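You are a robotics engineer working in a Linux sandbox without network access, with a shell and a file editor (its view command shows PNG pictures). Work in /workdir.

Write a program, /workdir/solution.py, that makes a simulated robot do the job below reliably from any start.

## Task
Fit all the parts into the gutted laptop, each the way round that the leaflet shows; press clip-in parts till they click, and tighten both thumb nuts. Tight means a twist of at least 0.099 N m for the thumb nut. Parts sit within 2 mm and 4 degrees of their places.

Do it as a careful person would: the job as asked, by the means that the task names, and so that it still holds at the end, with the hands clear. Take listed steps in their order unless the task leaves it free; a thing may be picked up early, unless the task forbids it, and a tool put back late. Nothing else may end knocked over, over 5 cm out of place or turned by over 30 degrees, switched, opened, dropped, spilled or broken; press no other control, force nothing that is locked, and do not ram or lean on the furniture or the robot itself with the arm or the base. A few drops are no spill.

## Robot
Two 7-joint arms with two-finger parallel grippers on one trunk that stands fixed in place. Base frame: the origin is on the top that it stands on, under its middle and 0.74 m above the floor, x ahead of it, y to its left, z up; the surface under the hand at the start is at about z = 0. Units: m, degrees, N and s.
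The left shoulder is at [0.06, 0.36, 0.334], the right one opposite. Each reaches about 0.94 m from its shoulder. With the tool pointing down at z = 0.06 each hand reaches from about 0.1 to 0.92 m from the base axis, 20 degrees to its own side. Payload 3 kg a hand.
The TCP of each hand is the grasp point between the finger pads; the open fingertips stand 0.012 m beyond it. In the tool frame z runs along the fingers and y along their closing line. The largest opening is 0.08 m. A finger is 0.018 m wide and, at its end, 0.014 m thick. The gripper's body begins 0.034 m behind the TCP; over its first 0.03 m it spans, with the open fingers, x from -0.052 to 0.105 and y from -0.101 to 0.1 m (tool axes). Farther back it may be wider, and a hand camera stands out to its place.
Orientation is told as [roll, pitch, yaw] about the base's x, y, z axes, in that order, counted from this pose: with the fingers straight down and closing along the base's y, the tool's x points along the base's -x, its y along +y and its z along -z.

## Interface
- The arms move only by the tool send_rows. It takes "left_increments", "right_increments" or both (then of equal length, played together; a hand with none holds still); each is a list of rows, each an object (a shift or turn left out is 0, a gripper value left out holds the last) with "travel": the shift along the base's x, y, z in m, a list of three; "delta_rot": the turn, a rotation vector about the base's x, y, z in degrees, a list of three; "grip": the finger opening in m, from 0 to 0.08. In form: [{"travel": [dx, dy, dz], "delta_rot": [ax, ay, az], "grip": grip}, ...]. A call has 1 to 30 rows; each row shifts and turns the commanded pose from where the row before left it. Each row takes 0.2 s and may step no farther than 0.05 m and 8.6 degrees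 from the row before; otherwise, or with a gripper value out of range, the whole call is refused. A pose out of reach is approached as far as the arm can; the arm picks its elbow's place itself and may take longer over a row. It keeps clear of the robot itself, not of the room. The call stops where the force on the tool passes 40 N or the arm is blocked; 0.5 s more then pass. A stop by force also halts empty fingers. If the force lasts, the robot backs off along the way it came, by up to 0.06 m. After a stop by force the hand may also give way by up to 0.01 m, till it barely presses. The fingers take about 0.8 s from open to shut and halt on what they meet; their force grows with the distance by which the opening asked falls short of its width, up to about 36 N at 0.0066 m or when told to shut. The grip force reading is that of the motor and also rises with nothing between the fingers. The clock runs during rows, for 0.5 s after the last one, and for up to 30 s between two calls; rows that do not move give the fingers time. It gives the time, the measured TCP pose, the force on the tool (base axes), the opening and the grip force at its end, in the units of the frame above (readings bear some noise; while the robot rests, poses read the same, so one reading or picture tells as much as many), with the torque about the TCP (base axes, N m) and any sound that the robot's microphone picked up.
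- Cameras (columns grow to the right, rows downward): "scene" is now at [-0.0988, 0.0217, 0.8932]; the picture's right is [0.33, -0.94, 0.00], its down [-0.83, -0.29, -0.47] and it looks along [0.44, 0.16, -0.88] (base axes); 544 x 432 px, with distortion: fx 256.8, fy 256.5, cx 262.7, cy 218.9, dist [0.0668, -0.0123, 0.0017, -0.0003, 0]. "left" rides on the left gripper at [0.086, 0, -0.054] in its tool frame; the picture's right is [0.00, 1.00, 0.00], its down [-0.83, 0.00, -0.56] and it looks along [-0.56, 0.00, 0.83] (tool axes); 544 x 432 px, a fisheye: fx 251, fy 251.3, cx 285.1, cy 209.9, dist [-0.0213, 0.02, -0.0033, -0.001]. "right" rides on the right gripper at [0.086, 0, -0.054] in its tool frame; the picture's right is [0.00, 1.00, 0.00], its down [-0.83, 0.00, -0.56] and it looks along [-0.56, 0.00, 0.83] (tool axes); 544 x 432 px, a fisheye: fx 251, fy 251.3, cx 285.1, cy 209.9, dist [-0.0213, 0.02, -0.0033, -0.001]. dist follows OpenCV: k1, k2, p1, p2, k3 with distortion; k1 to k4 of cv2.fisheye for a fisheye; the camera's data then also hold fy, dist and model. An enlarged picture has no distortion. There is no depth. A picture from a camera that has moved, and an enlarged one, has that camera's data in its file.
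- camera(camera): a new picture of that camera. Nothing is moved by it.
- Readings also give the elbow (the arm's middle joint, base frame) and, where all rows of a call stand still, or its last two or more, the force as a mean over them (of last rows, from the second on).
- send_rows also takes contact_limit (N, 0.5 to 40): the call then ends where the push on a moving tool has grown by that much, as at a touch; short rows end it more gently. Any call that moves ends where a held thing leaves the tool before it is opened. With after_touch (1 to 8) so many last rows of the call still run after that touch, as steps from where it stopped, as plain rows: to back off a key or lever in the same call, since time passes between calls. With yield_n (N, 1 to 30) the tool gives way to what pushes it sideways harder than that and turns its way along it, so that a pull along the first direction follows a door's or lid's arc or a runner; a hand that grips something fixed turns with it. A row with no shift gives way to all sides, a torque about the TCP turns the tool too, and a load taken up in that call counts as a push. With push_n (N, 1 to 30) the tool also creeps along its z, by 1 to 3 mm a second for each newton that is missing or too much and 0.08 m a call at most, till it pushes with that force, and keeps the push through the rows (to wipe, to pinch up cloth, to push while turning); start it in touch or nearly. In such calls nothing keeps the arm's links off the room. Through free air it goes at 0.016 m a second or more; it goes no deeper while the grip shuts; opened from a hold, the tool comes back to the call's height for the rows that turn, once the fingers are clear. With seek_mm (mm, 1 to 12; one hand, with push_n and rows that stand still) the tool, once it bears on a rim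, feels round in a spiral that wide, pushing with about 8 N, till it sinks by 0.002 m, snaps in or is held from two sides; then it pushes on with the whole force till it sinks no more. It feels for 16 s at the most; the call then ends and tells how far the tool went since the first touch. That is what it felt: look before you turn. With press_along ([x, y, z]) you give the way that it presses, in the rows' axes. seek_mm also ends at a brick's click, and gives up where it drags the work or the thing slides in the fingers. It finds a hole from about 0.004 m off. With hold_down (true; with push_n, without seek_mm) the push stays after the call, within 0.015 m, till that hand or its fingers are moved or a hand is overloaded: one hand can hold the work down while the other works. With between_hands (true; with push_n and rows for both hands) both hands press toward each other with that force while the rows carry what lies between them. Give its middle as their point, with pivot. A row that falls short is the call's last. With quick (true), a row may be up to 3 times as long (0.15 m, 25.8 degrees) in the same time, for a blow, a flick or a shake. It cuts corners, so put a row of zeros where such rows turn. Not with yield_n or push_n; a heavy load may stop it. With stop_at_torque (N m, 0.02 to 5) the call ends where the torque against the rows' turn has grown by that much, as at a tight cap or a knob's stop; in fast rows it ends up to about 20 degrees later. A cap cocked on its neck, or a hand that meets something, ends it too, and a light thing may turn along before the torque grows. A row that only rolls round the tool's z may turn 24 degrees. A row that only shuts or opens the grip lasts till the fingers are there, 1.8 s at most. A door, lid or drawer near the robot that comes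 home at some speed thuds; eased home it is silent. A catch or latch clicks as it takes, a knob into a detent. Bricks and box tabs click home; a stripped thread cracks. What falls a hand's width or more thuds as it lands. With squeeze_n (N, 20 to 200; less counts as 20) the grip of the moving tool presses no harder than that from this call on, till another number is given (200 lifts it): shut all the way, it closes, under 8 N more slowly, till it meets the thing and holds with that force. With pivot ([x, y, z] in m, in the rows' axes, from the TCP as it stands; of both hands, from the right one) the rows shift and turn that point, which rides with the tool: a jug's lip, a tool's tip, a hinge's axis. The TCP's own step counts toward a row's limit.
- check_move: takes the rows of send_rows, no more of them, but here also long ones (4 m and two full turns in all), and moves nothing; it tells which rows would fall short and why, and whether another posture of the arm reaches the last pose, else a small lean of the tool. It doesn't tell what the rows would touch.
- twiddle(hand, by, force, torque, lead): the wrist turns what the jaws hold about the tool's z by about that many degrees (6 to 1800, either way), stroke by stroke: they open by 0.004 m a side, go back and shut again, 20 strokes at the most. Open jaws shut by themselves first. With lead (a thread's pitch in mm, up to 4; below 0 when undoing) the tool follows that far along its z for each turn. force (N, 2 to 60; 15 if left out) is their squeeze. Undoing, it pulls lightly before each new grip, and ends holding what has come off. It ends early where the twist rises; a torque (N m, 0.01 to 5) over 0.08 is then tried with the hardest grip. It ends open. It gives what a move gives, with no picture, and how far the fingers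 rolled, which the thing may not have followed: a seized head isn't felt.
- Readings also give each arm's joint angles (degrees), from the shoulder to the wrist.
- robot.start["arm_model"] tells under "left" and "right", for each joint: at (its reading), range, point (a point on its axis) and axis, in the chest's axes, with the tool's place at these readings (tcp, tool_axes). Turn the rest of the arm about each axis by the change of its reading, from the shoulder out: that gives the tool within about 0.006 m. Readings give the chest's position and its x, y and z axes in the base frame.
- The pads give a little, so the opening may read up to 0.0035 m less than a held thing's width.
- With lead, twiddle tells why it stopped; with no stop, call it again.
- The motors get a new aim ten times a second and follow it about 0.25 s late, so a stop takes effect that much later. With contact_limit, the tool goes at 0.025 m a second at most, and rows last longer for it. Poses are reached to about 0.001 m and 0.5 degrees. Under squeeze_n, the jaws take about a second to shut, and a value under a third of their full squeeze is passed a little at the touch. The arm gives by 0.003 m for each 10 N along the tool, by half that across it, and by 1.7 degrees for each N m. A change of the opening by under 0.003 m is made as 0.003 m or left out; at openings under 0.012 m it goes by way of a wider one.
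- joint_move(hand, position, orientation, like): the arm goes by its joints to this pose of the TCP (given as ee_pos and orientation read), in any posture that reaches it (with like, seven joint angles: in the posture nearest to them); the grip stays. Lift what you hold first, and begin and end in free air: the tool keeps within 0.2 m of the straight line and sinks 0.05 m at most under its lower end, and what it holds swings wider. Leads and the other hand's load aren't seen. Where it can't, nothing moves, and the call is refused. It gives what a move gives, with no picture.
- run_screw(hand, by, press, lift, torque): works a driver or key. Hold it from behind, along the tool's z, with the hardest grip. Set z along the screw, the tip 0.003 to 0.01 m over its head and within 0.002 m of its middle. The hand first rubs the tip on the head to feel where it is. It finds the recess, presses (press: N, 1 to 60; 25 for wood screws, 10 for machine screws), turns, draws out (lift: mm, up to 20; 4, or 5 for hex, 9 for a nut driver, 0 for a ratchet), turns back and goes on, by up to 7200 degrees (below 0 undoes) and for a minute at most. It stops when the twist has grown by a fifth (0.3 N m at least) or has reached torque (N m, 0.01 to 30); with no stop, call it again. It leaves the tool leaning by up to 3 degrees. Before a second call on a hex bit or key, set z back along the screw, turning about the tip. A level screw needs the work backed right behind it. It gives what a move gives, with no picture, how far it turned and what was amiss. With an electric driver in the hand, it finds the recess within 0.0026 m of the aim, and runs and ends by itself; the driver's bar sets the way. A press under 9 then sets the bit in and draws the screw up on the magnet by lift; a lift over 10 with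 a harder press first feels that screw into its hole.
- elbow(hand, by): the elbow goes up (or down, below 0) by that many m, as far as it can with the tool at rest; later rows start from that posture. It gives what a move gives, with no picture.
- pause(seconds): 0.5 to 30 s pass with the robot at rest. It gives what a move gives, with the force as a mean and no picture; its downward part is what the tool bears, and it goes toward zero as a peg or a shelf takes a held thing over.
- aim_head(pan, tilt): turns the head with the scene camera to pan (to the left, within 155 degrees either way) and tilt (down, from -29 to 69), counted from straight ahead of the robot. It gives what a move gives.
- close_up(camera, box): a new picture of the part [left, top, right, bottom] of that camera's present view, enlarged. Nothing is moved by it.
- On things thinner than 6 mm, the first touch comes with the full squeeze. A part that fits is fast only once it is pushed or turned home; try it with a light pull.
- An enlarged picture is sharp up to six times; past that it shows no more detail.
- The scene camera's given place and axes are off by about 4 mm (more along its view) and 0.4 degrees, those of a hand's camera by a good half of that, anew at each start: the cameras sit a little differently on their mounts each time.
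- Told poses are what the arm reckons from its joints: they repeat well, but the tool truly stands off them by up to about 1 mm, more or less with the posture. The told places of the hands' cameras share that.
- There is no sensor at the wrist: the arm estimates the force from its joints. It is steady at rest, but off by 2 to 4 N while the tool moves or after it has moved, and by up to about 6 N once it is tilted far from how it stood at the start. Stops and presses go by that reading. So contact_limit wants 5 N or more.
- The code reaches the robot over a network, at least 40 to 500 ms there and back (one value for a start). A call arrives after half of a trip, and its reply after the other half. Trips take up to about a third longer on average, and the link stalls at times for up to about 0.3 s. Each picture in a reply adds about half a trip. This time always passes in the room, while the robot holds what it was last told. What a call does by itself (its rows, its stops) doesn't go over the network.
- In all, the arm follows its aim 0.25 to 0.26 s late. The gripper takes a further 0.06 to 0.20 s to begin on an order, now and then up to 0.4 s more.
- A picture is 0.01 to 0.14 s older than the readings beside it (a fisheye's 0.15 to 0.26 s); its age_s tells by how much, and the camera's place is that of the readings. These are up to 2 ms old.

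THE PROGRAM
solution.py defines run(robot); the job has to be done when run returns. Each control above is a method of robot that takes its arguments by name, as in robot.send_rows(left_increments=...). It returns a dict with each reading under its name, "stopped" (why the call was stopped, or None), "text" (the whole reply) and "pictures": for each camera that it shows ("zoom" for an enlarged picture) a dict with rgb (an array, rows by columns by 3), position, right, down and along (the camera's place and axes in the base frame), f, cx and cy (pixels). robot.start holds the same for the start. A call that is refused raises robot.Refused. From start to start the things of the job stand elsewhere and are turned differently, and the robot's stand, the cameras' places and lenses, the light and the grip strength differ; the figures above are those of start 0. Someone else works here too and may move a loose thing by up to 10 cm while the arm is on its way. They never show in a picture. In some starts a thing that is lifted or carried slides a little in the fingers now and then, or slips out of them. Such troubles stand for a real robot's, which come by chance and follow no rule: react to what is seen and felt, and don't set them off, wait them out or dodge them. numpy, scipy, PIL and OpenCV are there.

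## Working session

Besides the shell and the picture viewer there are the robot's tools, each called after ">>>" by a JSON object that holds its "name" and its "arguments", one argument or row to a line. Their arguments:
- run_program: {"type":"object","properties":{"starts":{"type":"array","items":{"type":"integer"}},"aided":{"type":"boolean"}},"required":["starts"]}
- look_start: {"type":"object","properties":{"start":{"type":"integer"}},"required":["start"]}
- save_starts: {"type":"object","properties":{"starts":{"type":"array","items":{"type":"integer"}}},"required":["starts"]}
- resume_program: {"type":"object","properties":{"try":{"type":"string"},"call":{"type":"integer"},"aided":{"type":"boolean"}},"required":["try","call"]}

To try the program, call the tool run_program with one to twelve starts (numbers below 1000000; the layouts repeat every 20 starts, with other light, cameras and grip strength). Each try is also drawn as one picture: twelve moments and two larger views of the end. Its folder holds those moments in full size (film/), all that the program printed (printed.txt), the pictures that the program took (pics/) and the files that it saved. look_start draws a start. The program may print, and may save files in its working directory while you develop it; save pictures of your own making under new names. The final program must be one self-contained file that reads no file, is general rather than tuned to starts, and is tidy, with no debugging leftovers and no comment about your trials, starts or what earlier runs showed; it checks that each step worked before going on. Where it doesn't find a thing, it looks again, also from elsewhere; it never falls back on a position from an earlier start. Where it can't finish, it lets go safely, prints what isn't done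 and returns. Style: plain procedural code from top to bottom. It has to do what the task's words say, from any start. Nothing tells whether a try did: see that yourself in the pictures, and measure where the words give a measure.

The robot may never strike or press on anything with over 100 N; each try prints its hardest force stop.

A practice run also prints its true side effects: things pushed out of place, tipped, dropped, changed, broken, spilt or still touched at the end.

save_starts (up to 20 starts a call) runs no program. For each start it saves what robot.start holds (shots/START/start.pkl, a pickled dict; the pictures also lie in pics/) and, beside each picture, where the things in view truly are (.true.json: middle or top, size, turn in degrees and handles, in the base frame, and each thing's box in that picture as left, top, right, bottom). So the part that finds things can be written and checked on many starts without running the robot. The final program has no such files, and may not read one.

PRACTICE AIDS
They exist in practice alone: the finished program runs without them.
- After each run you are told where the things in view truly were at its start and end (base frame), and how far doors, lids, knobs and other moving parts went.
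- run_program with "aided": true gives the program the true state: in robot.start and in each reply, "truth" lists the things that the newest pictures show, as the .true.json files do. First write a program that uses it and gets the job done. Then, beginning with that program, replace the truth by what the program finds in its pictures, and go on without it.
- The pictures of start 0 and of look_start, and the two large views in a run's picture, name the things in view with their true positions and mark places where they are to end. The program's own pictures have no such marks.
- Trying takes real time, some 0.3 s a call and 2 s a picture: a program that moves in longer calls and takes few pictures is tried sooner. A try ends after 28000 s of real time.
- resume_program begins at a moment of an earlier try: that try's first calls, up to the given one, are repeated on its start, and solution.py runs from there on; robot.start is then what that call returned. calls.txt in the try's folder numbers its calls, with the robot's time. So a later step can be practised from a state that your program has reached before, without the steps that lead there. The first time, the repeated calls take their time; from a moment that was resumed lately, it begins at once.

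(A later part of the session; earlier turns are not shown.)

View /workdir/o.png

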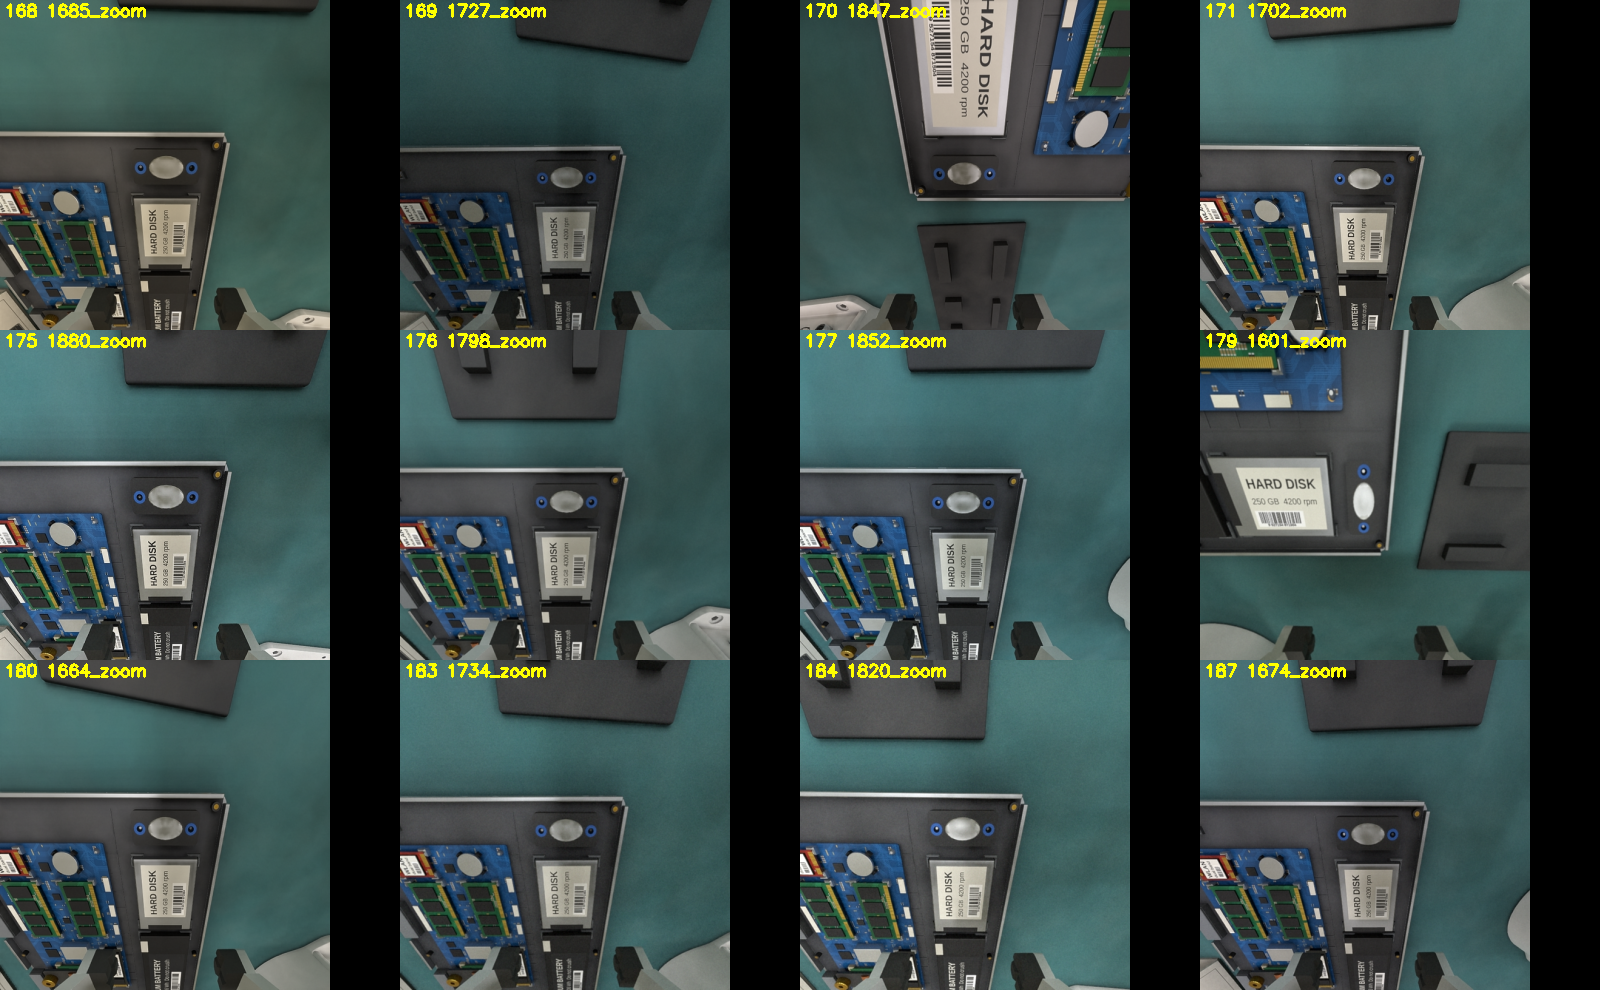

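```bash
cd /workdir; cut -d' ' -f4- runs/084_start176/calls.txt | sort | uniq -c | sort -rn | head; head -5 runs/084_start176/calls.txt; cat runs/084_start176/printed.txt; cat src/30_arms.py
```

```text
   1142 send_rows
    301 close_up
    299 joint_move
     11 twiddle
      6 camera
      6 aim_head
1 1.4 s aim_head
2 1.4 s camera
3 3.7 s aim_head
4 3.8 s camera
5 5.5 s aim_head
Trouble: the cooling fan is not where it was.
Looking with the other hand: the left arm was stopped: stopped (left hand): the force on the tool passed its limit at 40 N (the readings are from after the stop); the commanded pose is now the measured one.
# ---------------------------------------------------------------- the arms and the room about them

now = {}        # the latest readings
arms = {}       # for each hand: its joints, its camera, what it holds
sounds = []     # what was heard in each move
room = {"knocks": 0}    # also the table's edges, the leaflet's pose, the pictures of the whole table
dice = np.random.default_rng(1)

CRUISE = 0.07           # the tool's height over all that lies on the table
OVER_ALL = 0.36         # the tool's height over the leaflet, too
KEPT_CLEAR = 0.02       # the robot keeps so far from itself
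REST = np.array([0, -45, 0, 110, 0, 115, -45.0])    # the arm drawn up over its own foot
TUCKED = (-65, 0, 145, 0, 100)                      # its middle joints when it has to get round the head's pole
PLAIN, FLIPPED = (0, 20, -20), (140, 152, 120)      # how far the wrist swings round the tool; flipped, it gets nearer
SLACK = np.array([0.15 * MM] * 3 + [0.35 * DEGREE] * 2 + [0.25 * DEGREE])       # less than this, the joints stick
HAND_BALLS = np.array([
    *((0, y, -0.061, 0.032) for y in (-0.072, -0.036, 0, 0.036, 0.072)), (0.093, 0, -0.066, 0.019),
    (0.06, 0, -0.08, 0.024), *((-0.031, y, -0.052, 0.023) for y in (-0.012, 0.012)),
    (0, -0.03, 0, 0.01), (0, 0.03, 0, 0.01),
    (0, 0, -0.12, 0.051), (0.03, 0, -0.125, 0.046), (0, 0, -0.18, 0.05), (0, 0, -0.25, 0.055)])


def learn_arms(start):
    """Note each arm's joints, in the base frame, and its camera."""
    chest = frame(start["chest position"], np.array(start["chest axes"]).T)
    for hand in HANDS:
        model = start["arm_model"][hand]
        axes = np.array(model["axis"]) @ chest[:3, :3].T
        tool = frame(model["tcp"], Rotation.from_matrix(np.array(model["tool_axes"]).T).as_matrix())
        arms[hand] = {"at": np.array(model["at"]), "range": np.array(model["range"]), "tool": chest @ tool,
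                      "points": carry(chest, model["point"]), "axes": axes / norm(axes, axis=1)[:, None],
                      "lens": start["pictures"][hand], "mount": np.eye(4), "level": 0.0,
                      "true": False, "load": None, "parked": False, "trail": [], "ceiling": CRUISE}
        arms[hand]["resting"] = balls(hand, REST)


def other(hand):
    return HANDS[hand == "left"]


def tool_pose(hand):
    return frame(now[hand + "_ee_pos"], turn(*now[hand + "_orientation"]) @ turn(y=180))


def posture(hand):
    return np.array(now[hand + "_joint angles"])


def bearing_of(hand, point):
    x, y = point[:2] - arms[hand]["points"][0, :2]
    return np.degrees(np.arctan2(y, x))


def chain(hand, joints):
    """A point on each joint, each joint's axis, and the tool's pose."""
    arm = arms[hand]
    turns = Rotation.from_rotvec(arm["axes"] * (joints - arm["at"])[:, None], degrees=True).as_matrix()
    axes, shift, points, ways = np.eye(3), np.zeros(3), np.empty((7, 3)), np.empty((7, 3))
    for k, point in enumerate(arm["points"]):
        points[k], ways[k] = axes @ point + shift, axes @ arm["axes"][k]
        axes = axes @ turns[k]
        shift = points[k] - axes @ point
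    return points, ways, frame(shift, axes) @ arm["tool"]


def solve(hand, pose, joints):
    """The joint angles near the given ones that reach the pose, with the last joint left as it is."""
    joints, (low, high) = np.array(joints, float), arms[hand]["range"].T
    for _ in range(20):
        points, ways, tool = chain(hand, joints)
        miss = np.r_[pose[:3, 3] - tool[:3, 3], 0.3 * difference(pose @ inv(tool))[3:]]
        if norm(miss) < 0.3 * MM:
            return joints if (joints > low + 2).all() and (joints < high - 2).all() and joints[3] > 45 else None
        slope = np.c_[np.cross(ways, tool[:3, 3] - points), 0.3 * ways].T[:, :6]
        change = np.degrees(np.linalg.solve(slope.T @ slope + (1e-5 + 0.02 * miss @ miss) * np.eye(6), slope.T @ miss))
        joints[:6] += change * min(1, 25 / np.abs(change).max())
    return None


def balls(hand, joints):
    """Balls (x, y, z, radius) that cover the arm: the foot and shoulder first, the hand and its load last."""
    (_, shoulder, upper, elbow, wrist, _, _), ways, tool = chain(hand, joints)
    links = [*((shoulder * (1, 1, s), 0.0855) for s in (0.12, 0.23, 0.35)), (shoulder * (1, 1, 0.65), 0.075),
             *((shoulder + s * ways[1], 0.075) for s in (-0.055, 0.055)), ((shoulder + upper) / 2, 0.07),
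             *((elbow + s * ways[3], 0.075) for s in (-0.045, 0.045)), (wrist - 0.3 * ways[4] * mirror(hand), 0.07),
             *((wrist - s * ways[4] * mirror(hand), 0.085) for s in (0.1, 0.2)),
             *((wrist + s * ways[5], 0.062) for s in (-0.06, 0.06))]
    own = HAND_BALLS if arms[hand]["load"] is None else np.vstack([HAND_BALLS, arms[hand]["load"]["balls"]])
    return np.vstack([[(*centre, size) for centre, size in links], np.c_[carry(tool, own[:, :3]), own[:, 3]]])


def mirror(hand):
    return np.sign(arms[hand]["axes"][0, 2])


def outside(*gaps):
    """The distance from a body, given the distances from its faces."""
    return norm(np.maximum(gaps, 0), axis=0) + np.minimum(np.max(gaps, axis=0), 0)


def room_gap(points):
    """How far each point is from the walls, the bench, the head on its leaning pole, the arms' heels, the leaflet."""
    (x, y, z), foot = points.T, arms["left"]["points"][0]
    gaps = [room["back"] - x, room["left"] - y, y - room["right"], outside(x - room["front"] + 0.14, z - 0.25),
            np.hypot(x + 0.2 * z - 0.005, y) - 0.035, outside(np.hypot(x + 0.15, y) - 0.14, 0.8 - z),
            outside(np.hypot(x, y) - 0.058, z - 0.042),
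            outside(np.abs(x - foot[0] + 0.075) - 0.08, np.abs(np.abs(y) - foot[1]) - 0.09, z - 0.06),
            outside(np.abs(x + 0.026) - 0.098, np.abs(y) - 0.029, np.abs(z - 0.096) - 0.013)]
    if "leaflet" in room:
        along, behind, _ = carry(inv(room["leaflet"]), points).T
        before = 0.485 * z - 0.875 * behind - 0.006
        gaps.append(outside(np.abs(along) - LEAFLET / 2 - 2 * MM, np.maximum(before, z - 0.28)))
    else:
        gaps.append(outside(0.35 - x, z - 0.3))
    return np.min(gaps, axis=0)


def between(some, others):
    return (norm(some[:, None, :3] - others[:, :3], axis=2) - some[:, None, 3] - others[:, 3]).min()


def clearance(hand, joints, beside):
    """The least gap between the arm and the room, its own foot and shoulder, or the balls beside it."""
    own = balls(hand, joints)
    fold = 175 - joints[3] - 20 * max(0, np.sin(mirror(hand) * joints[4] * DEGREE))
    near = (room_gap(own[6:, :3]) - own[6:, 3]).min()
    own[6:14 + len(HAND_BALLS), 3] += KEPT_CLEAR
    itself = min(between(own[12:], own[:3]), between(own[12:], own[3:6]) + 0.008, 0.005 * fold)
    return min(near, itself, between(own[6:], beside))


def hand_gap(pose, opening=0.04):
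    """The least gap between the hand and the room or the space that the robot keeps clear about the arms' feet."""
    fingers = [(x, side * (opening / 2 + y), TIP - 0.004, 0.004) for x in (-0.005, 0.005) for y in (0.004, 0.01)
               for side in (1, -1)]
    own, feet = np.vstack([HAND_BALLS, fingers]), np.vstack([arms[hand]["resting"][:3] for hand in HANDS])
    own[:, :3] = carry(pose, own[:, :3])
    return min((room_gap(own[:, :3]) - own[:, 3]).min(), between(own, feet) - KEPT_CLEAR)


def postures(hand, pose, *then, swings=PLAIN + FLIPPED, spare=-2 * MM):
    """The postures, the plainest first, that reach the pose and go on to the next while the other arm rests."""
    x, y, _ = pose[:3, 3] - arms[hand]["points"][0]
    bearing, side, (low, high) = np.degrees(np.arctan2(y, x)), mirror(hand), arms[hand]["range"][6]
    way = [pose]
    for stop in then:
        way += [way[-1] @ nudge(difference(inv(way[-1]) @ stop) / 2), stop]
    if np.hypot(x, y) > 0.9 or any(hand_gap(stop) < spare for stop in way[::-1]):
        return
    for swung in swings:
        roll, out = (side * (bearing - heading(pose) + swung) - low) % 360 + low, swung / 140
        if low + 8 < roll < high - 8 and (swung in PLAIN or np.hypot(x, y) < 0.36):
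            found = [[side * (bearing + 10 * out), 10, -15 * side * out, 140 + 18 * abs(out), -147 * side * out,
                      30 - 38 * abs(out), roll]]
            for stop in way:
                found.append(solve(hand, stop, found[-1]))
                if found[-1] is None or clearance(hand, found[-1], arms[other(hand)]["resting"]) < spare:
                    break
            else:
                yield found[1]


def odd_postures(hand, pose, then):
    """Any postures that reach the pose and go on to the next, from random beginnings: (their clearance, joints)."""
    beside, bearing = arms[other(hand)]["resting"], mirror(hand) * bearing_of(hand, pose[:3, 3])
    for first, second, wrist, roll in dice.uniform((-160, -30, -160, -200), (160, 30, 160, 110), (80, 4)):
        joints = solve(hand, pose, [first, second, (bearing - first + 180) % 360 - 180, 160, wrist, 10, roll])
        later = None if joints is None else solve(hand, then, joints)
        if later is not None:
            yield min(clearance(hand, joints, beside), clearance(hand, later, beside)), joints


def underside(hand, joints):
    own = balls(hand, joints)[12:]
    return (own[:, 2] - own[:, 3]).min()


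def leg(hand, start, end, beside, least, splits=3):
    """The postures that lead from one to another without sinking, swinging up or leaving less room, or None."""
    first, middle, last = (chain(hand, joints)[2] for joints in (start, (start + end) / 2, end))
    sag = (first[2, 3] + last[2, 3]) / 2 - middle[2, 3]
    cant = np.cross((first[2, :3] + last[2, :3]) / 2, middle[2, :3])
    sags = abs(sag) > (0.008 if min(first[2, 3], last[2, 3]) < 0.15 else 0.015)
    cants = arms[hand]["load"] and norm(cant) > 0.07
    if splits and abs(end[4] - start[4]) < 60 and (sags or cants):
        level = solve(hand, raised(middle, sag) @ nudge(np.r_[0, 0, 0, cant]), (start + end) / 2)
        if level is not None:
            half = leg(hand, start, level, beside, least, splits - 1)
            rest = half and leg(hand, level, end, beside, least, splits - 1)
            return rest and half + rest
    lowest = min(0.04, underside(hand, start), underside(hand, end)) - 3 * MM
    for share in np.linspace(1, 0, int(np.abs(end - start).max() / 4) + 2)[:-1]:
        joints = start + share * (end - start)
        if underside(hand, joints) < lowest or clearance(hand, joints, beside) < least:
            return None
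    return [end]


def stations(hand, start, goal):
    """Postures by way of which the arm may go: raised, drawn in, tucked, or low with a load and a straight wrist."""
    foot, side, rolls = arms[hand]["points"][0], mirror(hand), (start[6], goal[6])
    for end in (start, goal):
        tool = chain(hand, end)[2]
        own = bearing_of(hand, tool[:3, 3])
        for height, share in itertools.product({max(tool[2, 3], z) for z in (CRUISE, 0.15, OVER_ALL + 0.03)}, (1, 0.5)):
            x, y, _ = foot + turn(z=share * own) @ (0.36, 0, 0)
            for roll in rolls:
                drawn_in = upright(x, y, height, share * own - side * roll)
                yield solve(hand, drawn_in, [side * share * own, 10, 0, 140, 0, 30, roll])
            lifted = solve(hand, at_height(tool, height), end)
            yield None if lifted is None else lifted * (share, 1, 1, 1, 1, 1, 1)
        for first, roll in itertools.product((0, end[0], side * own), (end[6], -180)):
            yield np.r_[first, TUCKED, roll]
        for share, second, roll in itertools.product((1, 0.5, 0), (6, 1, -5), rolls) if arms[hand]["load"] else ():
            yield np.r_[side * share * own, second, 0, 164, end[4], 0, roll]


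def route(hand, start, goal, beside):
    """The shortest way found to a posture, straight or by stations; with a load, the lowest."""
    least = min(0.0, clearance(hand, start, beside) - MM, clearance(hand, goal, beside) - MM)
    straight = leg(hand, start, goal, beside, least)
    if straight:
        return straight
    stops, lowest = [(start, 0), (goal, 0)], min(0.04, underside(hand, start) - MM, underside(hand, goal) - MM)
    for joints in stations(hand, start, goal):
        if joints is not None and underside(hand, joints) > lowest and clearance(hand, joints, beside) > 0:
            over = max(0, chain(hand, joints)[2][2, 3] - CRUISE)
            stops.append((joints, 20 + (4000 if arms[hand]["load"] else 400) * over))
    queue, ways = [(0.0, 0, 0)], {}
    while queue:
        cost, to, since = heapq.heappop(queue)
        way = None if to in ways else leg(hand, stops[since][0], stops[to][0], beside, least) if to else []
        if way is not None:
            ways[to] = ways.get(since, []) + way
            if to == 1:
                return ways[to]
            for k, (joints, toll) in enumerate(stops):
                heapq.heappush(queue, (cost + toll + norm(joints - stops[to][0]), k, to))
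    return None


def winding_route(hand, goal):
    """A way from rest into a narrow place, or None: two trees of random steps grow till they meet."""
    beside, (low, high) = arms[other(hand)]["resting"], arms[hand]["range"].T
    trees = [[REST]], [[goal]]

    def grow(tree, target, most):
        way = tree[norm(np.array([branch[-1] for branch in tree]) - target, axis=1).argmin()]
        count = int(norm(target - way[-1]) / 5) + 1
        for joints in np.linspace(way[-1], target, count + 1)[1:most + 1]:
            x, _, z = chain(hand, joints)[2][:3, 3]
            if x < -0.2 or z > 0.7 or underside(hand, joints) < 0.025 or clearance(hand, joints, beside) < 3 * MM:
                return False
            tree.append(way + [joints])
        return True

    for k in range(3000):
        one, two = trees[k % 2], trees[1 - k % 2]
        size = len(one)
        grow(one, np.clip(one[dice.integers(size)][-1] + dice.normal(0, 25, 7), low + 4, high - 4), 8)
        if len(one) > size and grow(two, one[-1][-1], 999):
            stops, way = trees[0][-1] + trees[1][-1][-2::-1], [REST]
            while stops:
                far = max(n for n, stop in enumerate(stops) if n == 0 or leg(hand, way[-1], stop, beside, 3 * MM, 0))
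                way, stops = way + [stops[far]], stops[far + 1:]
            return way[1:]
    return None


def has_way(hand, *poses):
    return any(route(hand, REST, joints, arms[other(hand)]["resting"]) for joints in postures(hand, *poses))


# ---------------------------------------------------------------- moves

def send(robot, hand, rows, **options):
    now.update(robot.send_rows(**{hand + "_increments": rows}, **options))
    arms[hand]["parked"] = False
    sounds.append(str(now.pop("heard", "")))
    return now["stopped"]


def rows_to(hand, pose, pace=0.03):
    tool = tool_pose(hand)
    shift, spin = pose[:3, 3] - tool[:3, 3], np.degrees(difference(pose @ inv(tool))[3:])
    count = min(28, int(max(norm(shift) / pace, norm(spin) / 7)) + 1)
    return [{"travel": (shift / count).tolist(), "delta_rot": (spin / count).tolist()}] * count


def glide(robot, hand, pose, pace=0.03):
    """Move the tool in a straight line through free air."""
    for _ in range(3):
        if send(robot, hand, rows_to(hand, pose, pace) + [{}]):
            raise Trouble(f"the {hand} hand was stopped: {now['stopped']}")
        if norm(tool_pose(hand)[:3, 3] - pose[:3, 3]) < 3 * MM:
            return
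    raise Trouble(f"the {hand} hand fell short of its aim")


def lower(robot, hand, pose, stride=2.5 * MM, steer=True):
    """Lower the tool in small steps, held to the pose's line, till it is there or is held up; give the height left."""
    asked = tool_pose(hand)[2, 3]
    while True:
        tool = tool_pose(hand)
        left, lag = tool[2, 3] - pose[2, 3], tool[2, 3] - asked
        if lag > 2.5 * MM:
            send(robot, hand, [{"travel": [0, 0, (lag - 0.5 * MM) / 2]}] * 2)
        if left < 0.25 * MM or lag > 2.5 * MM:
            return left
        down = max(min(left, stride), 0.5 * MM)
        asked -= down
        miss = steer * np.r_[pose[:2, 3] - tool[:2, 3], 0, difference(pose @ inv(tool))[3:]]
        miss *= 0.8 * (np.abs(miss) > SLACK)
        aim = frame(tool[:3, 3] + miss[:3] - (0, 0, down), nudge(miss)[:3, :3] @ tool[:3, :3])
        if send(robot, hand, rows_to(hand, aim, MM) + [{}]):
            return tool_pose(hand)[2, 3] - pose[2, 3]


def force(hand):
    return np.array(now[hand + "_contact_force"])


def snapped(since):
    return any("snap" in sound or "click" in sound for sound in sounds[since:])


def push(robot, hand, rest, most, since):
    """Bear down bit by bit, easing any load from the side, till something has snapped or the force is reached."""
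    start = tool_pose(hand)[2, 3]
    while not snapped(since) and start - tool_pose(hand)[2, 3] < 6 * MM:
        load = force(hand) - rest
        shift = np.r_[0.07 * MM * load[:2], -np.clip((most - load[2]) * 0.3, 0.5, 1.6) * MM]
        if load[2] > most or send(robot, hand, [{"travel": (shift / 2).tolist()}] * 2 + [{}] * 2):
            break
    level, load = tool_pose(hand)[2, 3], force(hand)[2] - rest[2]
    send(robot, hand, [{"travel": [0, 0, 0.1 * MM * max(load, 0) + MM]}] * 3)
    return level


def grip(robot, hand, opening):
    send(robot, hand, [{"grip": float(np.clip(opening, 0, 0.08))}, {}])
    return now[hand + "_finger_gap"]


def swing(robot, hand, joints, pose=None, splits=3):
    """Go to a posture by the joints, in shorter steps where the robot refuses the whole; tell whether it went."""
    pose = chain(hand, joints)[2] if pose is None else pose
    angles = Rotation.from_matrix(pose[:3, :3] @ turn(y=180)).as_euler("xyz", degrees=True)
    before = posture(hand)
    try:
        now.update(robot.joint_move(hand=hand, position=pose[:3, 3].tolist(), orientation=angles.tolist(),
                                    like=joints.tolist()))
    except robot.Refused:
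        return splits > 0 and swing(robot, hand, (before + joints) / 2, None, splits - 1) \
            and swing(robot, hand, joints, pose, splits - 1)
    arms[hand].update(parked=False, trail=arms[hand]["trail"][-30:] + [before], ceiling=CRUISE, arrived=joints)
    room["knocks"] += "force" in str(now["stopped"])
    if now["stopped"]:
        raise Trouble(f"the {hand} arm was stopped: {now['stopped']}")
    return True


def rise(robot, hand):
    """Draw the tool up from its work; an arm that cannot go straight up goes back to the posture it arrived in."""
    try:
        if tool_pose(hand)[2, 3] < arms[hand]["ceiling"] - 5 * MM:
            glide(robot, hand, backed(tool_pose(hand), arms[hand]["ceiling"]), pace=0.015)
    except Trouble:
        if now["stopped"] or not swing(robot, hand, arms[hand]["arrived"]):
            raise


def follow(robot, hand, joints, pose=None):
    way = route(hand, posture(hand), joints, balls(other(hand), posture(other(hand))))
    return way and all(swing(robot, hand, stop) for stop in way[:-1]) and swing(robot, hand, joints, pose)


def park(robot, hand):
    """Draw the arm up over its foot, going back the way it came as far as need be."""
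    if not arms[hand]["parked"]:
        rise(robot, hand)
        trail = arms[hand]["trail"]
        while not follow(robot, hand, REST):
            if not trail:
                raise Trouble(f"the {hand} arm cannot get out of the way")
            swing(robot, hand, trail.pop())
        arms[hand].update(parked=True, trail=[])


def wind_in(robot, hand, way):
    """Follow a winding way into a narrow place, where the tool then has to keep low."""
    for each in HANDS:
        park(robot, each)
    if not all(swing(robot, hand, joints) for joints in way):
        raise Trouble(f"the {hand} hand does not get into the narrow place")
    arms[hand]["ceiling"] = tool_pose(hand)[2, 3]


def go(robot, hand, poses, *then):
    """Go to the first of these poses to which there is a clear way, in a posture that can go on to the next."""
    if room["knocks"] > 2:
        raise Trouble("the room is not as it was measured, and it is not safe to go on")
    park(robot, other(hand))
    rise(robot, hand)
    for afresh in (False, True):
        goals = ((pose, joints) for swings, pose in itertools.product((PLAIN, FLIPPED), poses)
                 for joints in postures(hand, pose, *then, swings=swings))
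        for pose, joints in itertools.islice(goals, 3 if afresh else 20):
            if afresh and route(hand, REST, joints, arms[other(hand)]["resting"]):
                park(robot, hand)
            if follow(robot, hand, joints, pose):
                return pose
    raise Trouble(f"the {hand} hand has no clear way to its aim")
```

View /workdir/runs/084_start176/film.png

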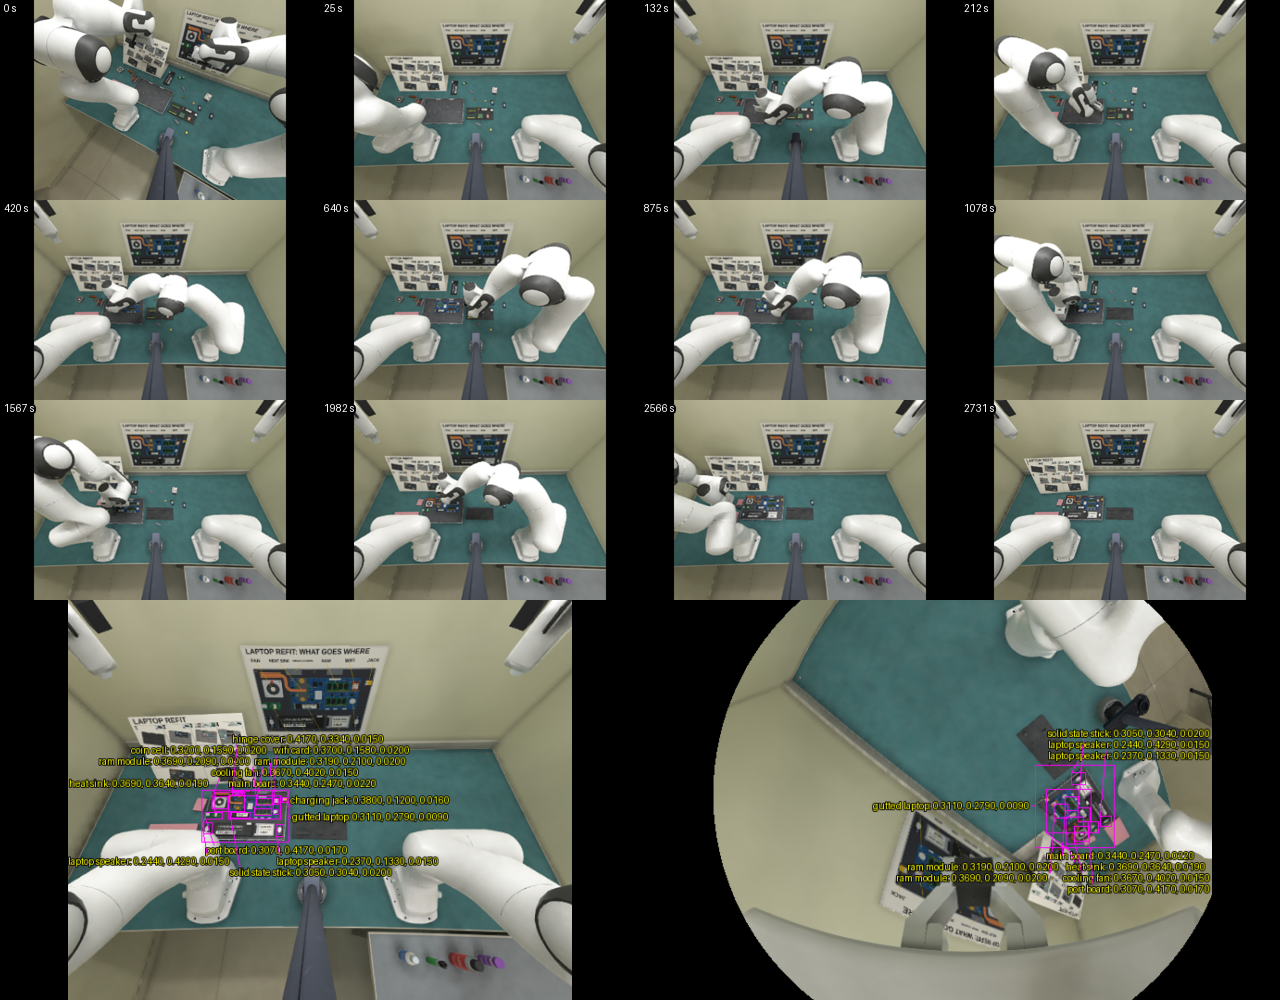

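```bash
cd /workdir && awk '$2>1000 && $2<1330 {printf "%s:%s:%s ", $1,$2,substr($4,1,2)}' runs/084_start176/calls.txt; echo; cat src/60_locating.py
```

```text
725:1000.1:se 726:1001.9:se 727:1003.5:se 728:1004.5:se 729:1005.9:se 730:1007.3:se 731:1008.7:se 732:1009.7:se 733:1011.1:se 734:1012.5:se 735:1013.8:se 736:1015.0:se 737:1016.2:se 738:1018.0:jo 739:1023.1:jo 740:1023.2:cl 741:1026.2:jo 742:1027.2:jo 743:1028.8:se 744:1028.9:cl 745:1030.1:jo 746:1031.5:se 747:1034.5:se 748:1034.6:cl 749:1036.1:se 750:1037.7:se 751:1039.3:se 752:1040.9:se 753:1042.5:se 754:1043.9:se 755:1045.1:se 756:1046.1:se 757:1047.1:se 758:1048.7:se 759:1050.3:se 760:1050.4:cl 761:1051.8:se 762:1051.9:cl 763:1054.3:jo 764:1056.9:jo 765:1058.7:jo 766:1060.3:jo 767:1060.4:cl 768:1061.8:se 769:1061.9:cl 770:1062.2:cl 771:1063.7:se 772:1065.5:se 773:1067.1:se 774:1068.1:se 775:1068.2:cl 776:1068.5:cl 777:1070.4:se 778:1072.2:se 779:1073.6:se 780:1073.7:cl 781:1074.0:cl 782:1075.3:se 783:1076.5:se 784:1077.7:se 785:1078.9:se 786:1079.9:se 787:1081.1:se 788:1082.3:se 789:1083.3:se 790:1084.3:se 791:1085.5:se 792:1087.0:se 793:1088.2:se 794:1091.0:jo 795:1092.4:se 796:1092.5:cl 797:1092.9:cl 798:1099.1:jo 799:1100.7:jo 800:1103.5:jo 801:1105.0:jo 802:1106.3:jo 803:1107.7:jo 804:1108.7:se 805:1109.9:se 806:1111.7:se 807:1113.5:se 808:1114.9:se 809:1116.3:se 810:1117.7:se 811:1118.8:se 812:1120.2:se 813:1121.5:se 814:1123.0:se 815:1124.3:se 816:1125.8:se 817:1127.2:se 818:1128.6:se 819:1130.0:se 820:1131.2:se 821:1132.4:se 822:1133.6:se 823:1136.0:jo 824:1137.2:jo 825:1138.7:jo 826:1140.9:jo 827:1143.2:jo 828:1145.9:jo 829:1146.0:cl 830:1149.0:jo 831:1150.2:se 832:1150.3:cl 833:1151.5:jo 834:1152.7:se 835:1155.5:se 836:1155.6:cl 837:1157.2:se 838:1158.8:se 839:1160.4:se 840:1162.0:se 841:1163.6:se 842:1164.8:se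 843:1165.8:se 844:1167.0:se 845:1168.0:se 846:1169.0:se 847:1170.5:se 848:1172.0:se 849:1172.0:cl 850:1173.5:se 851:1173.5:cl 852:1176.3:jo 853:1178.1:jo 854:1179.8:jo 855:1179.8:cl 856:1180.1:cl 857:1181.3:se 858:1183.1:se 859:1184.9:se 860:1185.0:cl 861:1185.3:cl 862:1187.3:se 863:1189.1:se 864:1190.7:se 865:1190.8:cl 866:1191.1:cl 867:1192.5:se 868:1193.7:se 869:1194.9:se 870:1196.1:se 871:1197.1:se 872:1198.1:se 873:1199.3:se 874:1200.5:se 875:1201.7:se 876:1203.3:se 877:1204.5:se 878:1208.8:jo 879:1210.2:se 880:1210.3:cl 881:1210.5:cl 882:1213.3:jo 883:1213.4:cl 884:1217.5:jo 885:1218.7:jo 886:1220.1:jo 887:1221.5:jo 888:1222.9:jo 889:1224.7:jo 890:1226.1:se 891:1226.2:cl 892:1227.4:jo 893:1228.6:se 894:1231.6:se 895:1231.7:cl 896:1233.2:se 897:1234.8:se 898:1236.4:se 899:1238.0:se 900:1239.6:se 901:1240.8:se 902:1242.0:se 903:1243.0:se 904:1244.0:se 905:1245.6:se 906:1247.0:se 907:1247.1:cl 908:1249.7:jo 909:1249.8:cl 910:1250.1:cl 911:1251.3:se 912:1253.1:se 913:1254.9:se 914:1255.9:se 915:1256.0:cl 916:1256.2:cl 917:1258.2:se 918:1260.0:se 919:1261.4:se 920:1262.4:se 921:1262.5:cl 922:1262.8:cl 923:1264.2:se 924:1265.2:se 925:1266.2:se 926:1267.4:se 927:1268.6:se 928:1269.8:se 929:1271.0:se 930:1272.0:se 931:1274.4:se 932:1323.0:tw 
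# ---------------------------------------------------------------- where the things are

laptop = {"fitted": [], "lost": False, "slid": np.zeros(3)}     # also its pose, and its relief seen from above
seen = {}       # for each kind of part, where loose ones seem to be, the surest first: (score, pose)
step = {"absent": []}       # the step in hand: what has failed where, and how far the part has got
DRIFT = doubt(0.25, 0.2, 0.05, 0.08)        # what a move of the arm adds to the doubt about a thing's pose


def moved(model, pose, sharp=True):
    return [dict(shape, rim=shape["rim"] @ pose[:2, :2].T + pose[:2, 3], low=shape["low"] + pose[2, 3],
                 high=shape["high"] + pose[2, 3], sharp=shape["sharp"] and sharp) for shape in model]


def corners(model):
    return np.vstack([np.c_[shape["rim"], np.full(len(shape["rim"]), shape[level])]
                      for shape in model for level in ("low", "high")])


def levelled(pose, level):
    return flat(pose[0, 3], pose[1, 3], level, heading(pose))


def tilt(pose):
    return np.degrees(np.arccos(min(1, abs(pose[2, 2]))))


def within(kind, pose, point, margin=0.0):
    rim = MODELS[kind][0]["rim"]
    return (np.abs(carry(inv(pose), point)[..., :2]) < rim.max(0) + margin).all(-1)


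def in_laptop(point, margin=0.0):
    return "pose" in laptop and within("laptop", laptop["pose"], point, margin)


def add_to_laptop(shapes):
    """Let the laptop's model grow by what has been fitted."""
    MODELS["laptop"] = MODELS["laptop"] + shapes
    laptop["relief"] = np.maximum(paint(MODELS["laptop"], lambda p: p[..., :2] / MM + 200, (400, 400))[1], 0)


def ground_at(points):
    """The height of the table, or of the laptop and its fitted parts, under each point."""
    return sample(laptop["relief"], carry(inv(laptop["pose"]), points)[:, :2] / MM + 200, cv2.INTER_NEAREST)[:, 0]


def could_lie(kind, pose):
    """Whether a loose part can be here: on the table, and not in the place of a fitted twin."""
    twins = [laptop["pose"] @ place for name, place in laptop["fitted"] if name == proper(kind)]
    return pose[0, 3] > room["front"] - 0.02 and room_gap(pose[None, :3, 3])[0] > 0 \
        and all(apart(pose, twin) > 0.015 for twin in twins)


def part_of_another(kind, pose):
    """Whether this is where a larger part lies that is yet to be fitted; an upset part may be like a smaller one."""
    others = [name for name, *_ in STEPS[len(laptop["fitted"]):]
              if name != proper(kind) and (kind in UPSET or radius(MODELS[name]) > radius(MODELS[kind]))]
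    return any(score > 0.2 and within(name, place, pose[:3, 3]) for name in others for score, place in seen[name][:1])


def with_backdrop(view):
    """Note with the view how the laptop alone would look in it."""
    if "backdrop" not in view:
        view["backdrop"] = paint(MODELS["laptop"], lambda p: project(view, carry(laptop["pose"], p)),
                                 view["hidden"].shape)[0]
        view["expected"] = dict(view, rgb=view["backdrop"] / arms[view["hand"]]["gain"], maps={})
    return view


def outline_fit(kind, pose, view, aslant):
    """Fit a thing roughly, lying level or perhaps on something: (share of its edges found, pose)."""
    reach = max(3 * MM, radius(MODELS[kind]) / 20)
    level, _, share = fit(MODELS[kind], pose, doubt(4, 5, 4 if kind == "main board" else 0.5, 6), view, reach)
    tried = [(share, level)]
    if aslant and share < 0.7:
        for x, y in ((0, 0), (12, 0), (-12, 0), (0, 12), (0, -12)):
            tilted, _, share = fit(MODELS[kind], pose @ frame(axes=turn(x, y)), doubt(4, 5, 8, 6), view, reach)
            tried.append((share - 0.05, tilted))
    return max(tried, key=lambda t: t[0])


def sightings(kind, views, near, reach):
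    """Where the views show a loose thing of this kind, on the table or in the laptop: (score, pose, kind)."""
    usual_level = TRAY if proper(kind) in CARDS else 5 * MM * (kind == "main board")
    level, found = usual_level if near is None else max(near[2, 3], 0), []
    for view, inside in itertools.product(views, (False, True)):
        start = flat(*(view["point"] if near is None else near[:3, 3])[:2], TRAY if inside else level, -90)
        if not inside or in_laptop(start[:3, 3], reach):
            for score, pose in search(kind, view, start, reach, 40 if kind == "laptop" else 180)[:12]:
                if could_lie(kind, pose) and in_laptop(pose[:3, 3]) == inside:
                    usual = search(kind, with_backdrop(view)["expected"], pose, 4 * MM, 5) if inside else []
                    score -= usual[0][0] if usual else 0
                    found.append((score * (0.4 if part_of_another(kind, pose) else 1), pose, view))
    if near is not None and in_laptop(near[:3, 3]) and level > 5 * MM and MODELS[kind][0]["colour"] in (DARK, GREY):
        found.append((0.5, near, views[0]))     # its colour hardly tells it from the laptop's floor
    checked = []
    for rank, (score, pose, view) in enumerate(sorted(found, key=lambda f: -f[0])[:12]):
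        share, pose = outline_fit(kind, pose, view, rank < 3 and "pose" in laptop)
        checked.append((score * share * 0.5 ** sum(apart(pose, place) < 0.012 for place in step["absent"]), pose))
    return distinct([(score, pose, kind) for score, pose in checked if score > (0.5 if kind in UPSET else 0.15)])


def distinct(found):
    """The surest of the sightings in each place, the surest first."""
    kept = []
    for sighting in sorted(found, key=lambda f: -f[0]):
        if all(apart(sighting[1], better[1]) > 0.015 for better in kept):
            kept.append(sighting)
    return kept


def however_it_lies(kind, views, near, reach):
    """Sightings of a part, upright or upset; the plain shape of an upset one counts for less."""
    upset = [found for name in UPSET if proper(name) == kind and "pose" in laptop
             for found in sightings(name, views, near, reach)]
    weight = 0.45 if kind in CARDS else 0.7
    return distinct(sightings(kind, views, near, reach) + [(weight * score, *rest) for score, *rest in upset])


def find_leaflet():
    """Find the leaflet's foot: a strip of light paper, as long as the sheet is wide, with bare table before it."""
    found, bright = [], [np.float32(view["rgb"] @ arms[view["hand"]]["gain"] > 3 * 135) for view in room["views"]]
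    for yaw in range(-110, -69):
        axes = flat(room["back"] - 0.26, (room["left"] + room["right"]) / 2, 0, yaw)
        ground = carry(axes, np.dstack(np.meshgrid(np.arange(-1, 1, 0.003), np.arange(-0.2, 0.2, 0.003), 0)))
        table, paper, count = 0, 0, 0.01
        for view, light in zip(room["views"], bright):
            pixels = project(view, ground)
            shown = sample(1 - view["hidden"], pixels, cv2.INTER_NEAREST) * (ground[..., 0] < room["back"] - 0.05)
            table = np.maximum(table, shown * sample(likeness(view, TABLE), pixels / 2))
            paper, count = paper + shown * sample(light, pixels), count + shown
        strip = int(LEAFLET / 0.003), 3
        score = cv2.blur(table, strip)[:-3] * cv2.blur(paper / count * (1 - table), strip)[3:]
        row, column = np.unravel_index(score.argmax(), score.shape)
        found.append((score.max(), flat(*ground[row + 2, column], yaw)))
    score, foot = max(found, key=lambda f: f[0])
    if score < 0.15:
        raise Trouble("the leaflet is not in sight")
    room["leaflet"] = foot


def take_stock(robot, kinds, turned=0):
    """Survey the table and note where the things of these kinds seem to be."""
    survey(robot, turned)
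    if "leaflet" not in room:
        find_leaflet()
    for kind in sorted(kinds, key=lambda k: -radius(MODELS[k])):
        seen[kind] = [found[:2] for found in however_it_lies(kind, room["views"], None, 0.25)[:4]]


def settle(kind, pose, view):
    """Fit a loose thing closely; where it seems to lie flat on the table or on the tray, use that knowledge."""
    model, eye = MODELS[kind], view["pose"][:3, 3]
    pose, spread, share = fit(model, pose, doubt(3, 4, 3, 4), view, 2.5 * MM)
    tried = [(share - (0.2 if kind == "main board" else 0.35), (pose, spread, share))]
    top = carry(pose, (0, 0, model[0]["high"]))
    levels = [] if in_laptop(pose[:3, 3]) else [0, TRAY] if proper(kind) in CARDS else [0]
    for level in np.add(levels, arms[view["hand"]]["level"]):
        x, y, _ = eye + (top - eye) * (eye[2] - level - model[0]["high"]) / (eye[2] - top[2])
        found = fit(model, flat(x, y, level, heading(pose)), doubt(1.5, 0.35, 0.15, 2), view, 1.2 * MM)
        tried.append((found[2] - 0.02 * abs(pose[2, 3] - level) / (MM + 2 * np.sqrt(spread[2, 2])), found))
    return max(tried, key=lambda t: t[0])[1]


def look_over(robot, point, height, reach, turned=0):
    """A view of a point from above, by the handier arm that can get there; None if neither can."""
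    for hand in sorted(HANDS, key=lambda h: strain(h, point)):
        try:
            overlook(robot, hand, point, height, turned)
            return picture_of(robot, hand, point, reach)
        except Trouble as trouble:
            print(f"Looking with the other hand: {trouble}.")
    return None


def strain(hand, point):
    return abs(norm(arms[hand]["points"][0, :2] - point[:2]) - 0.46) + 0.08 * arms[hand]["parked"]


def locate(robot, kind):
    """Find a loose part where it was last seen, or else anywhere on the table: (how it lies, its pose, the view)."""
    doubtful = []
    if len(step["absent"]) % 3 == 2:
        seen[kind] = []
    for turned, least in ((None, 0.28), (90, 0.17), (-90, 0.17)):
        if turned is not None:
            print(f"Looking all over the table for the {kind}.")
            take_stock(robot, [kind], turned)
            seen[kind] = sorted(seen[kind] + doubtful, key=lambda f: -f[0])[:4]
        while seen[kind]:
            near = seen[kind].pop(0)[1]
            for aside, height in ((0, 0.2), (100, 0.16)):
                view = look_over(robot, near[:3, 3], height, 0.16, aside)
                found = however_it_lies(kind, [with_backdrop(view)], near, 0.13) if view else []
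                good = [(name, pose) for score, pose, name in found if score > least and (
                    score > 0.7 * found[0][0] or in_laptop(pose[:3, 3]) and apart(pose, near) < 0.015)]
                if good:
                    name, pose = min(good, key=lambda g: (g[0] in UPSET) + apart(g[1], near))
                    seen[kind] = [(1, pose)] + [(s, p) for s, p in seen[kind] if apart(p, pose) > 0.015]
                    return name, settle(name, pose, view)[0], view
                doubtful += [sighting[:2] for sighting in found[:1]]
    step["absent"].clear()
    raise Trouble(f"the {kind} is nowhere to be seen")


def find_laptop(robot):
    """Find the laptop anew, by its rim and by whatever is fitted in it; give the view of it."""
    for turned in (0, 90, -90):
        view = look_over(robot, laptop["pose"][:3, 3], OVER_ALL, 0.3, turned)
        if not view:
            continue
        for _, pose in search("laptop", view, levelled(laptop["pose"], 0), 0.13, 40)[:3] + [(0, laptop["pose"])]:
            pose = fit(MODELS["laptop"], pose, doubt(8, 3, 0.3, 3), view, 9 * MM)[0]
            pose, _, share = fit(MODELS["laptop"], pose, doubt(3, 2, 0.3, 1), view, 2.5 * MM)
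            if share > 0.5:
                laptop["pose"] = pose
                measure_laptop(look_over(robot, pose[:3, 3], 0.15, 0.15, turned) or view, doubt(2.5, 1, 0.2, 0.6))
                return view
    raise Trouble("the laptop is not to be found")


def measure_laptop(view, spread, covered=()):
    """Correct the laptop's pose by a view in which it should be near where it was; give the covariance."""
    model = MODELS["laptop"] + list(covered)
    pose, unsure, share = fit(model, laptop["pose"], spread, view, 2 * np.sqrt(spread[0, 0]) + 0.6 * MM)
    if share < 0.6:
        pushed = fit(model, laptop["pose"], doubt(4, 0.6, 0.15, 1), view, 9 * MM)[0]
        pushed = fit(model, pushed, doubt(1.2, 0.6, 0.15, 0.3), view, 2 * MM)
        if pushed[2] > share + 0.1:
            pose, unsure, share = pushed
    laptop["lost"] = share < 0.33
    if laptop["lost"]:
        raise Trouble("the laptop is not where it was")
    laptop["pose"] = pose
    return unsure


def true_mount(views, place):
    """The camera's place on the hand and the laptop's pose that suit all the views, and each one's share of edges."""
    mount, coarse, fine = np.eye(4), doubt(6, 4, 0.4, 1), doubt(2, 2, 0.4, 0.5)
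    for spread, reach, asides in ((coarse, 9, 6), (coarse, 9, 6), (fine, 2.5, 0), (fine, 1, 0)):
        measured, shares = [], []
        for view in views:
            view["pose"] = view["told"] @ mount
            pose, unsure, share = fit(MODELS["laptop"], place, spread, view, reach * MM)
            for k in range(asides * (share < 0.85)):
                again = fit(MODELS["laptop"], frame(turn(z=60 * k)[0] * 5 * MM) @ place, spread, view, reach * MM)
                pose, unsure, share = again if again[2] > share + 0.03 else (pose, unsure, share)
            shares.append(share)
            if share > 0.3:
                scale = min(1, share / 0.8) ** 4 * inv(np.linalg.cholesky(unsure + DRIFT))
                measured.append((view["told"], inv(view["pose"]) @ pose, scale))

        def misses(x):
            truly = place @ flat(x[6], x[7], 0, x[8] / DEGREE)
            return np.concatenate([x[:6] / (5 * MM, 5 * MM, 5 * MM, 0.006, 0.006, 0.006)] + [
                scale @ difference(inv(told @ nudge(x[:6]) @ relative) @ truly) for told, relative, scale in measured])

        x = least_squares(misses, np.zeros(9), loss="soft_l1", x_scale=MM).x
        place, mount = place @ flat(x[6], x[7], 0, x[8] / DEGREE), nudge(x[:6])
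    return mount, place, np.array(shares)


def calibrate(robot, hand):
    """View the laptop from several sides, feel its floor, and work out how the camera truly sits on the hand."""
    spots = carry(laptop["pose"], np.array([(85, -70, 0), (85, 35, 0), (-15, 35, 0), (-44, -70, 0)]) * MM)
    spot = min(spots, key=lambda point: strain(hand, point) + (not has_way(hand, upright(*point[:2], 0.03, 0))) / 10)
    plain, place, views = bearing_of(hand, spot), laptop["pose"], []
    for aside, height, ahead in ((0, 0.25, 0.05), (30, 0.15, 0.06), (80, 0.09, -0.02), (150, 0.12, -0.04),
                                 (-40, 0.12, -0.05), (-160, 0.12, -0.04), (-80, 0.09, -0.02), (0, 0.075, 0)):
        pose = upright(*carry(flat(*spot[:2], height, plain + aside), (-ahead, 0, 0)), plain + aside)
        if has_way(hand, pose):
            go(robot, hand, [pose])
            views.append(picture_of(robot, hand, spot, 0.16))
    above = go(robot, hand, [upright(*spot[:2], CRUISE, plain + aside) for aside in (0, 45, -45, 90, -90)])
    grip(robot, hand, 0)
    floor = raised(above, 10 * MM + TIP - CRUISE)
    glide(robot, hand, raised(floor, 0.022))
    level = lower(robot, hand, raised(floor, -4 * MM), steer=False) - 4 * MM
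    glide(robot, hand, above)
    grip(robot, hand, 0.08)
    views.append(picture_of(robot, hand, spot, 0.16))
    laptop["lost"] = True
    if abs(level) > 3 * MM:
        raise Trouble(f"the {hand} hand does not feel the laptop's floor")
    mount, place, shares = true_mount(views, levelled(place, level))
    if np.sum(shares > 0.65) < max(3, len(views) - 2) or shares[-1] < 0.3:
        raise Trouble(f"the {hand} camera does not see the laptop where it was")
    arms[hand].update(mount=mount, level=level, true=True)
    laptop.update(pose=place, lost=False)
```

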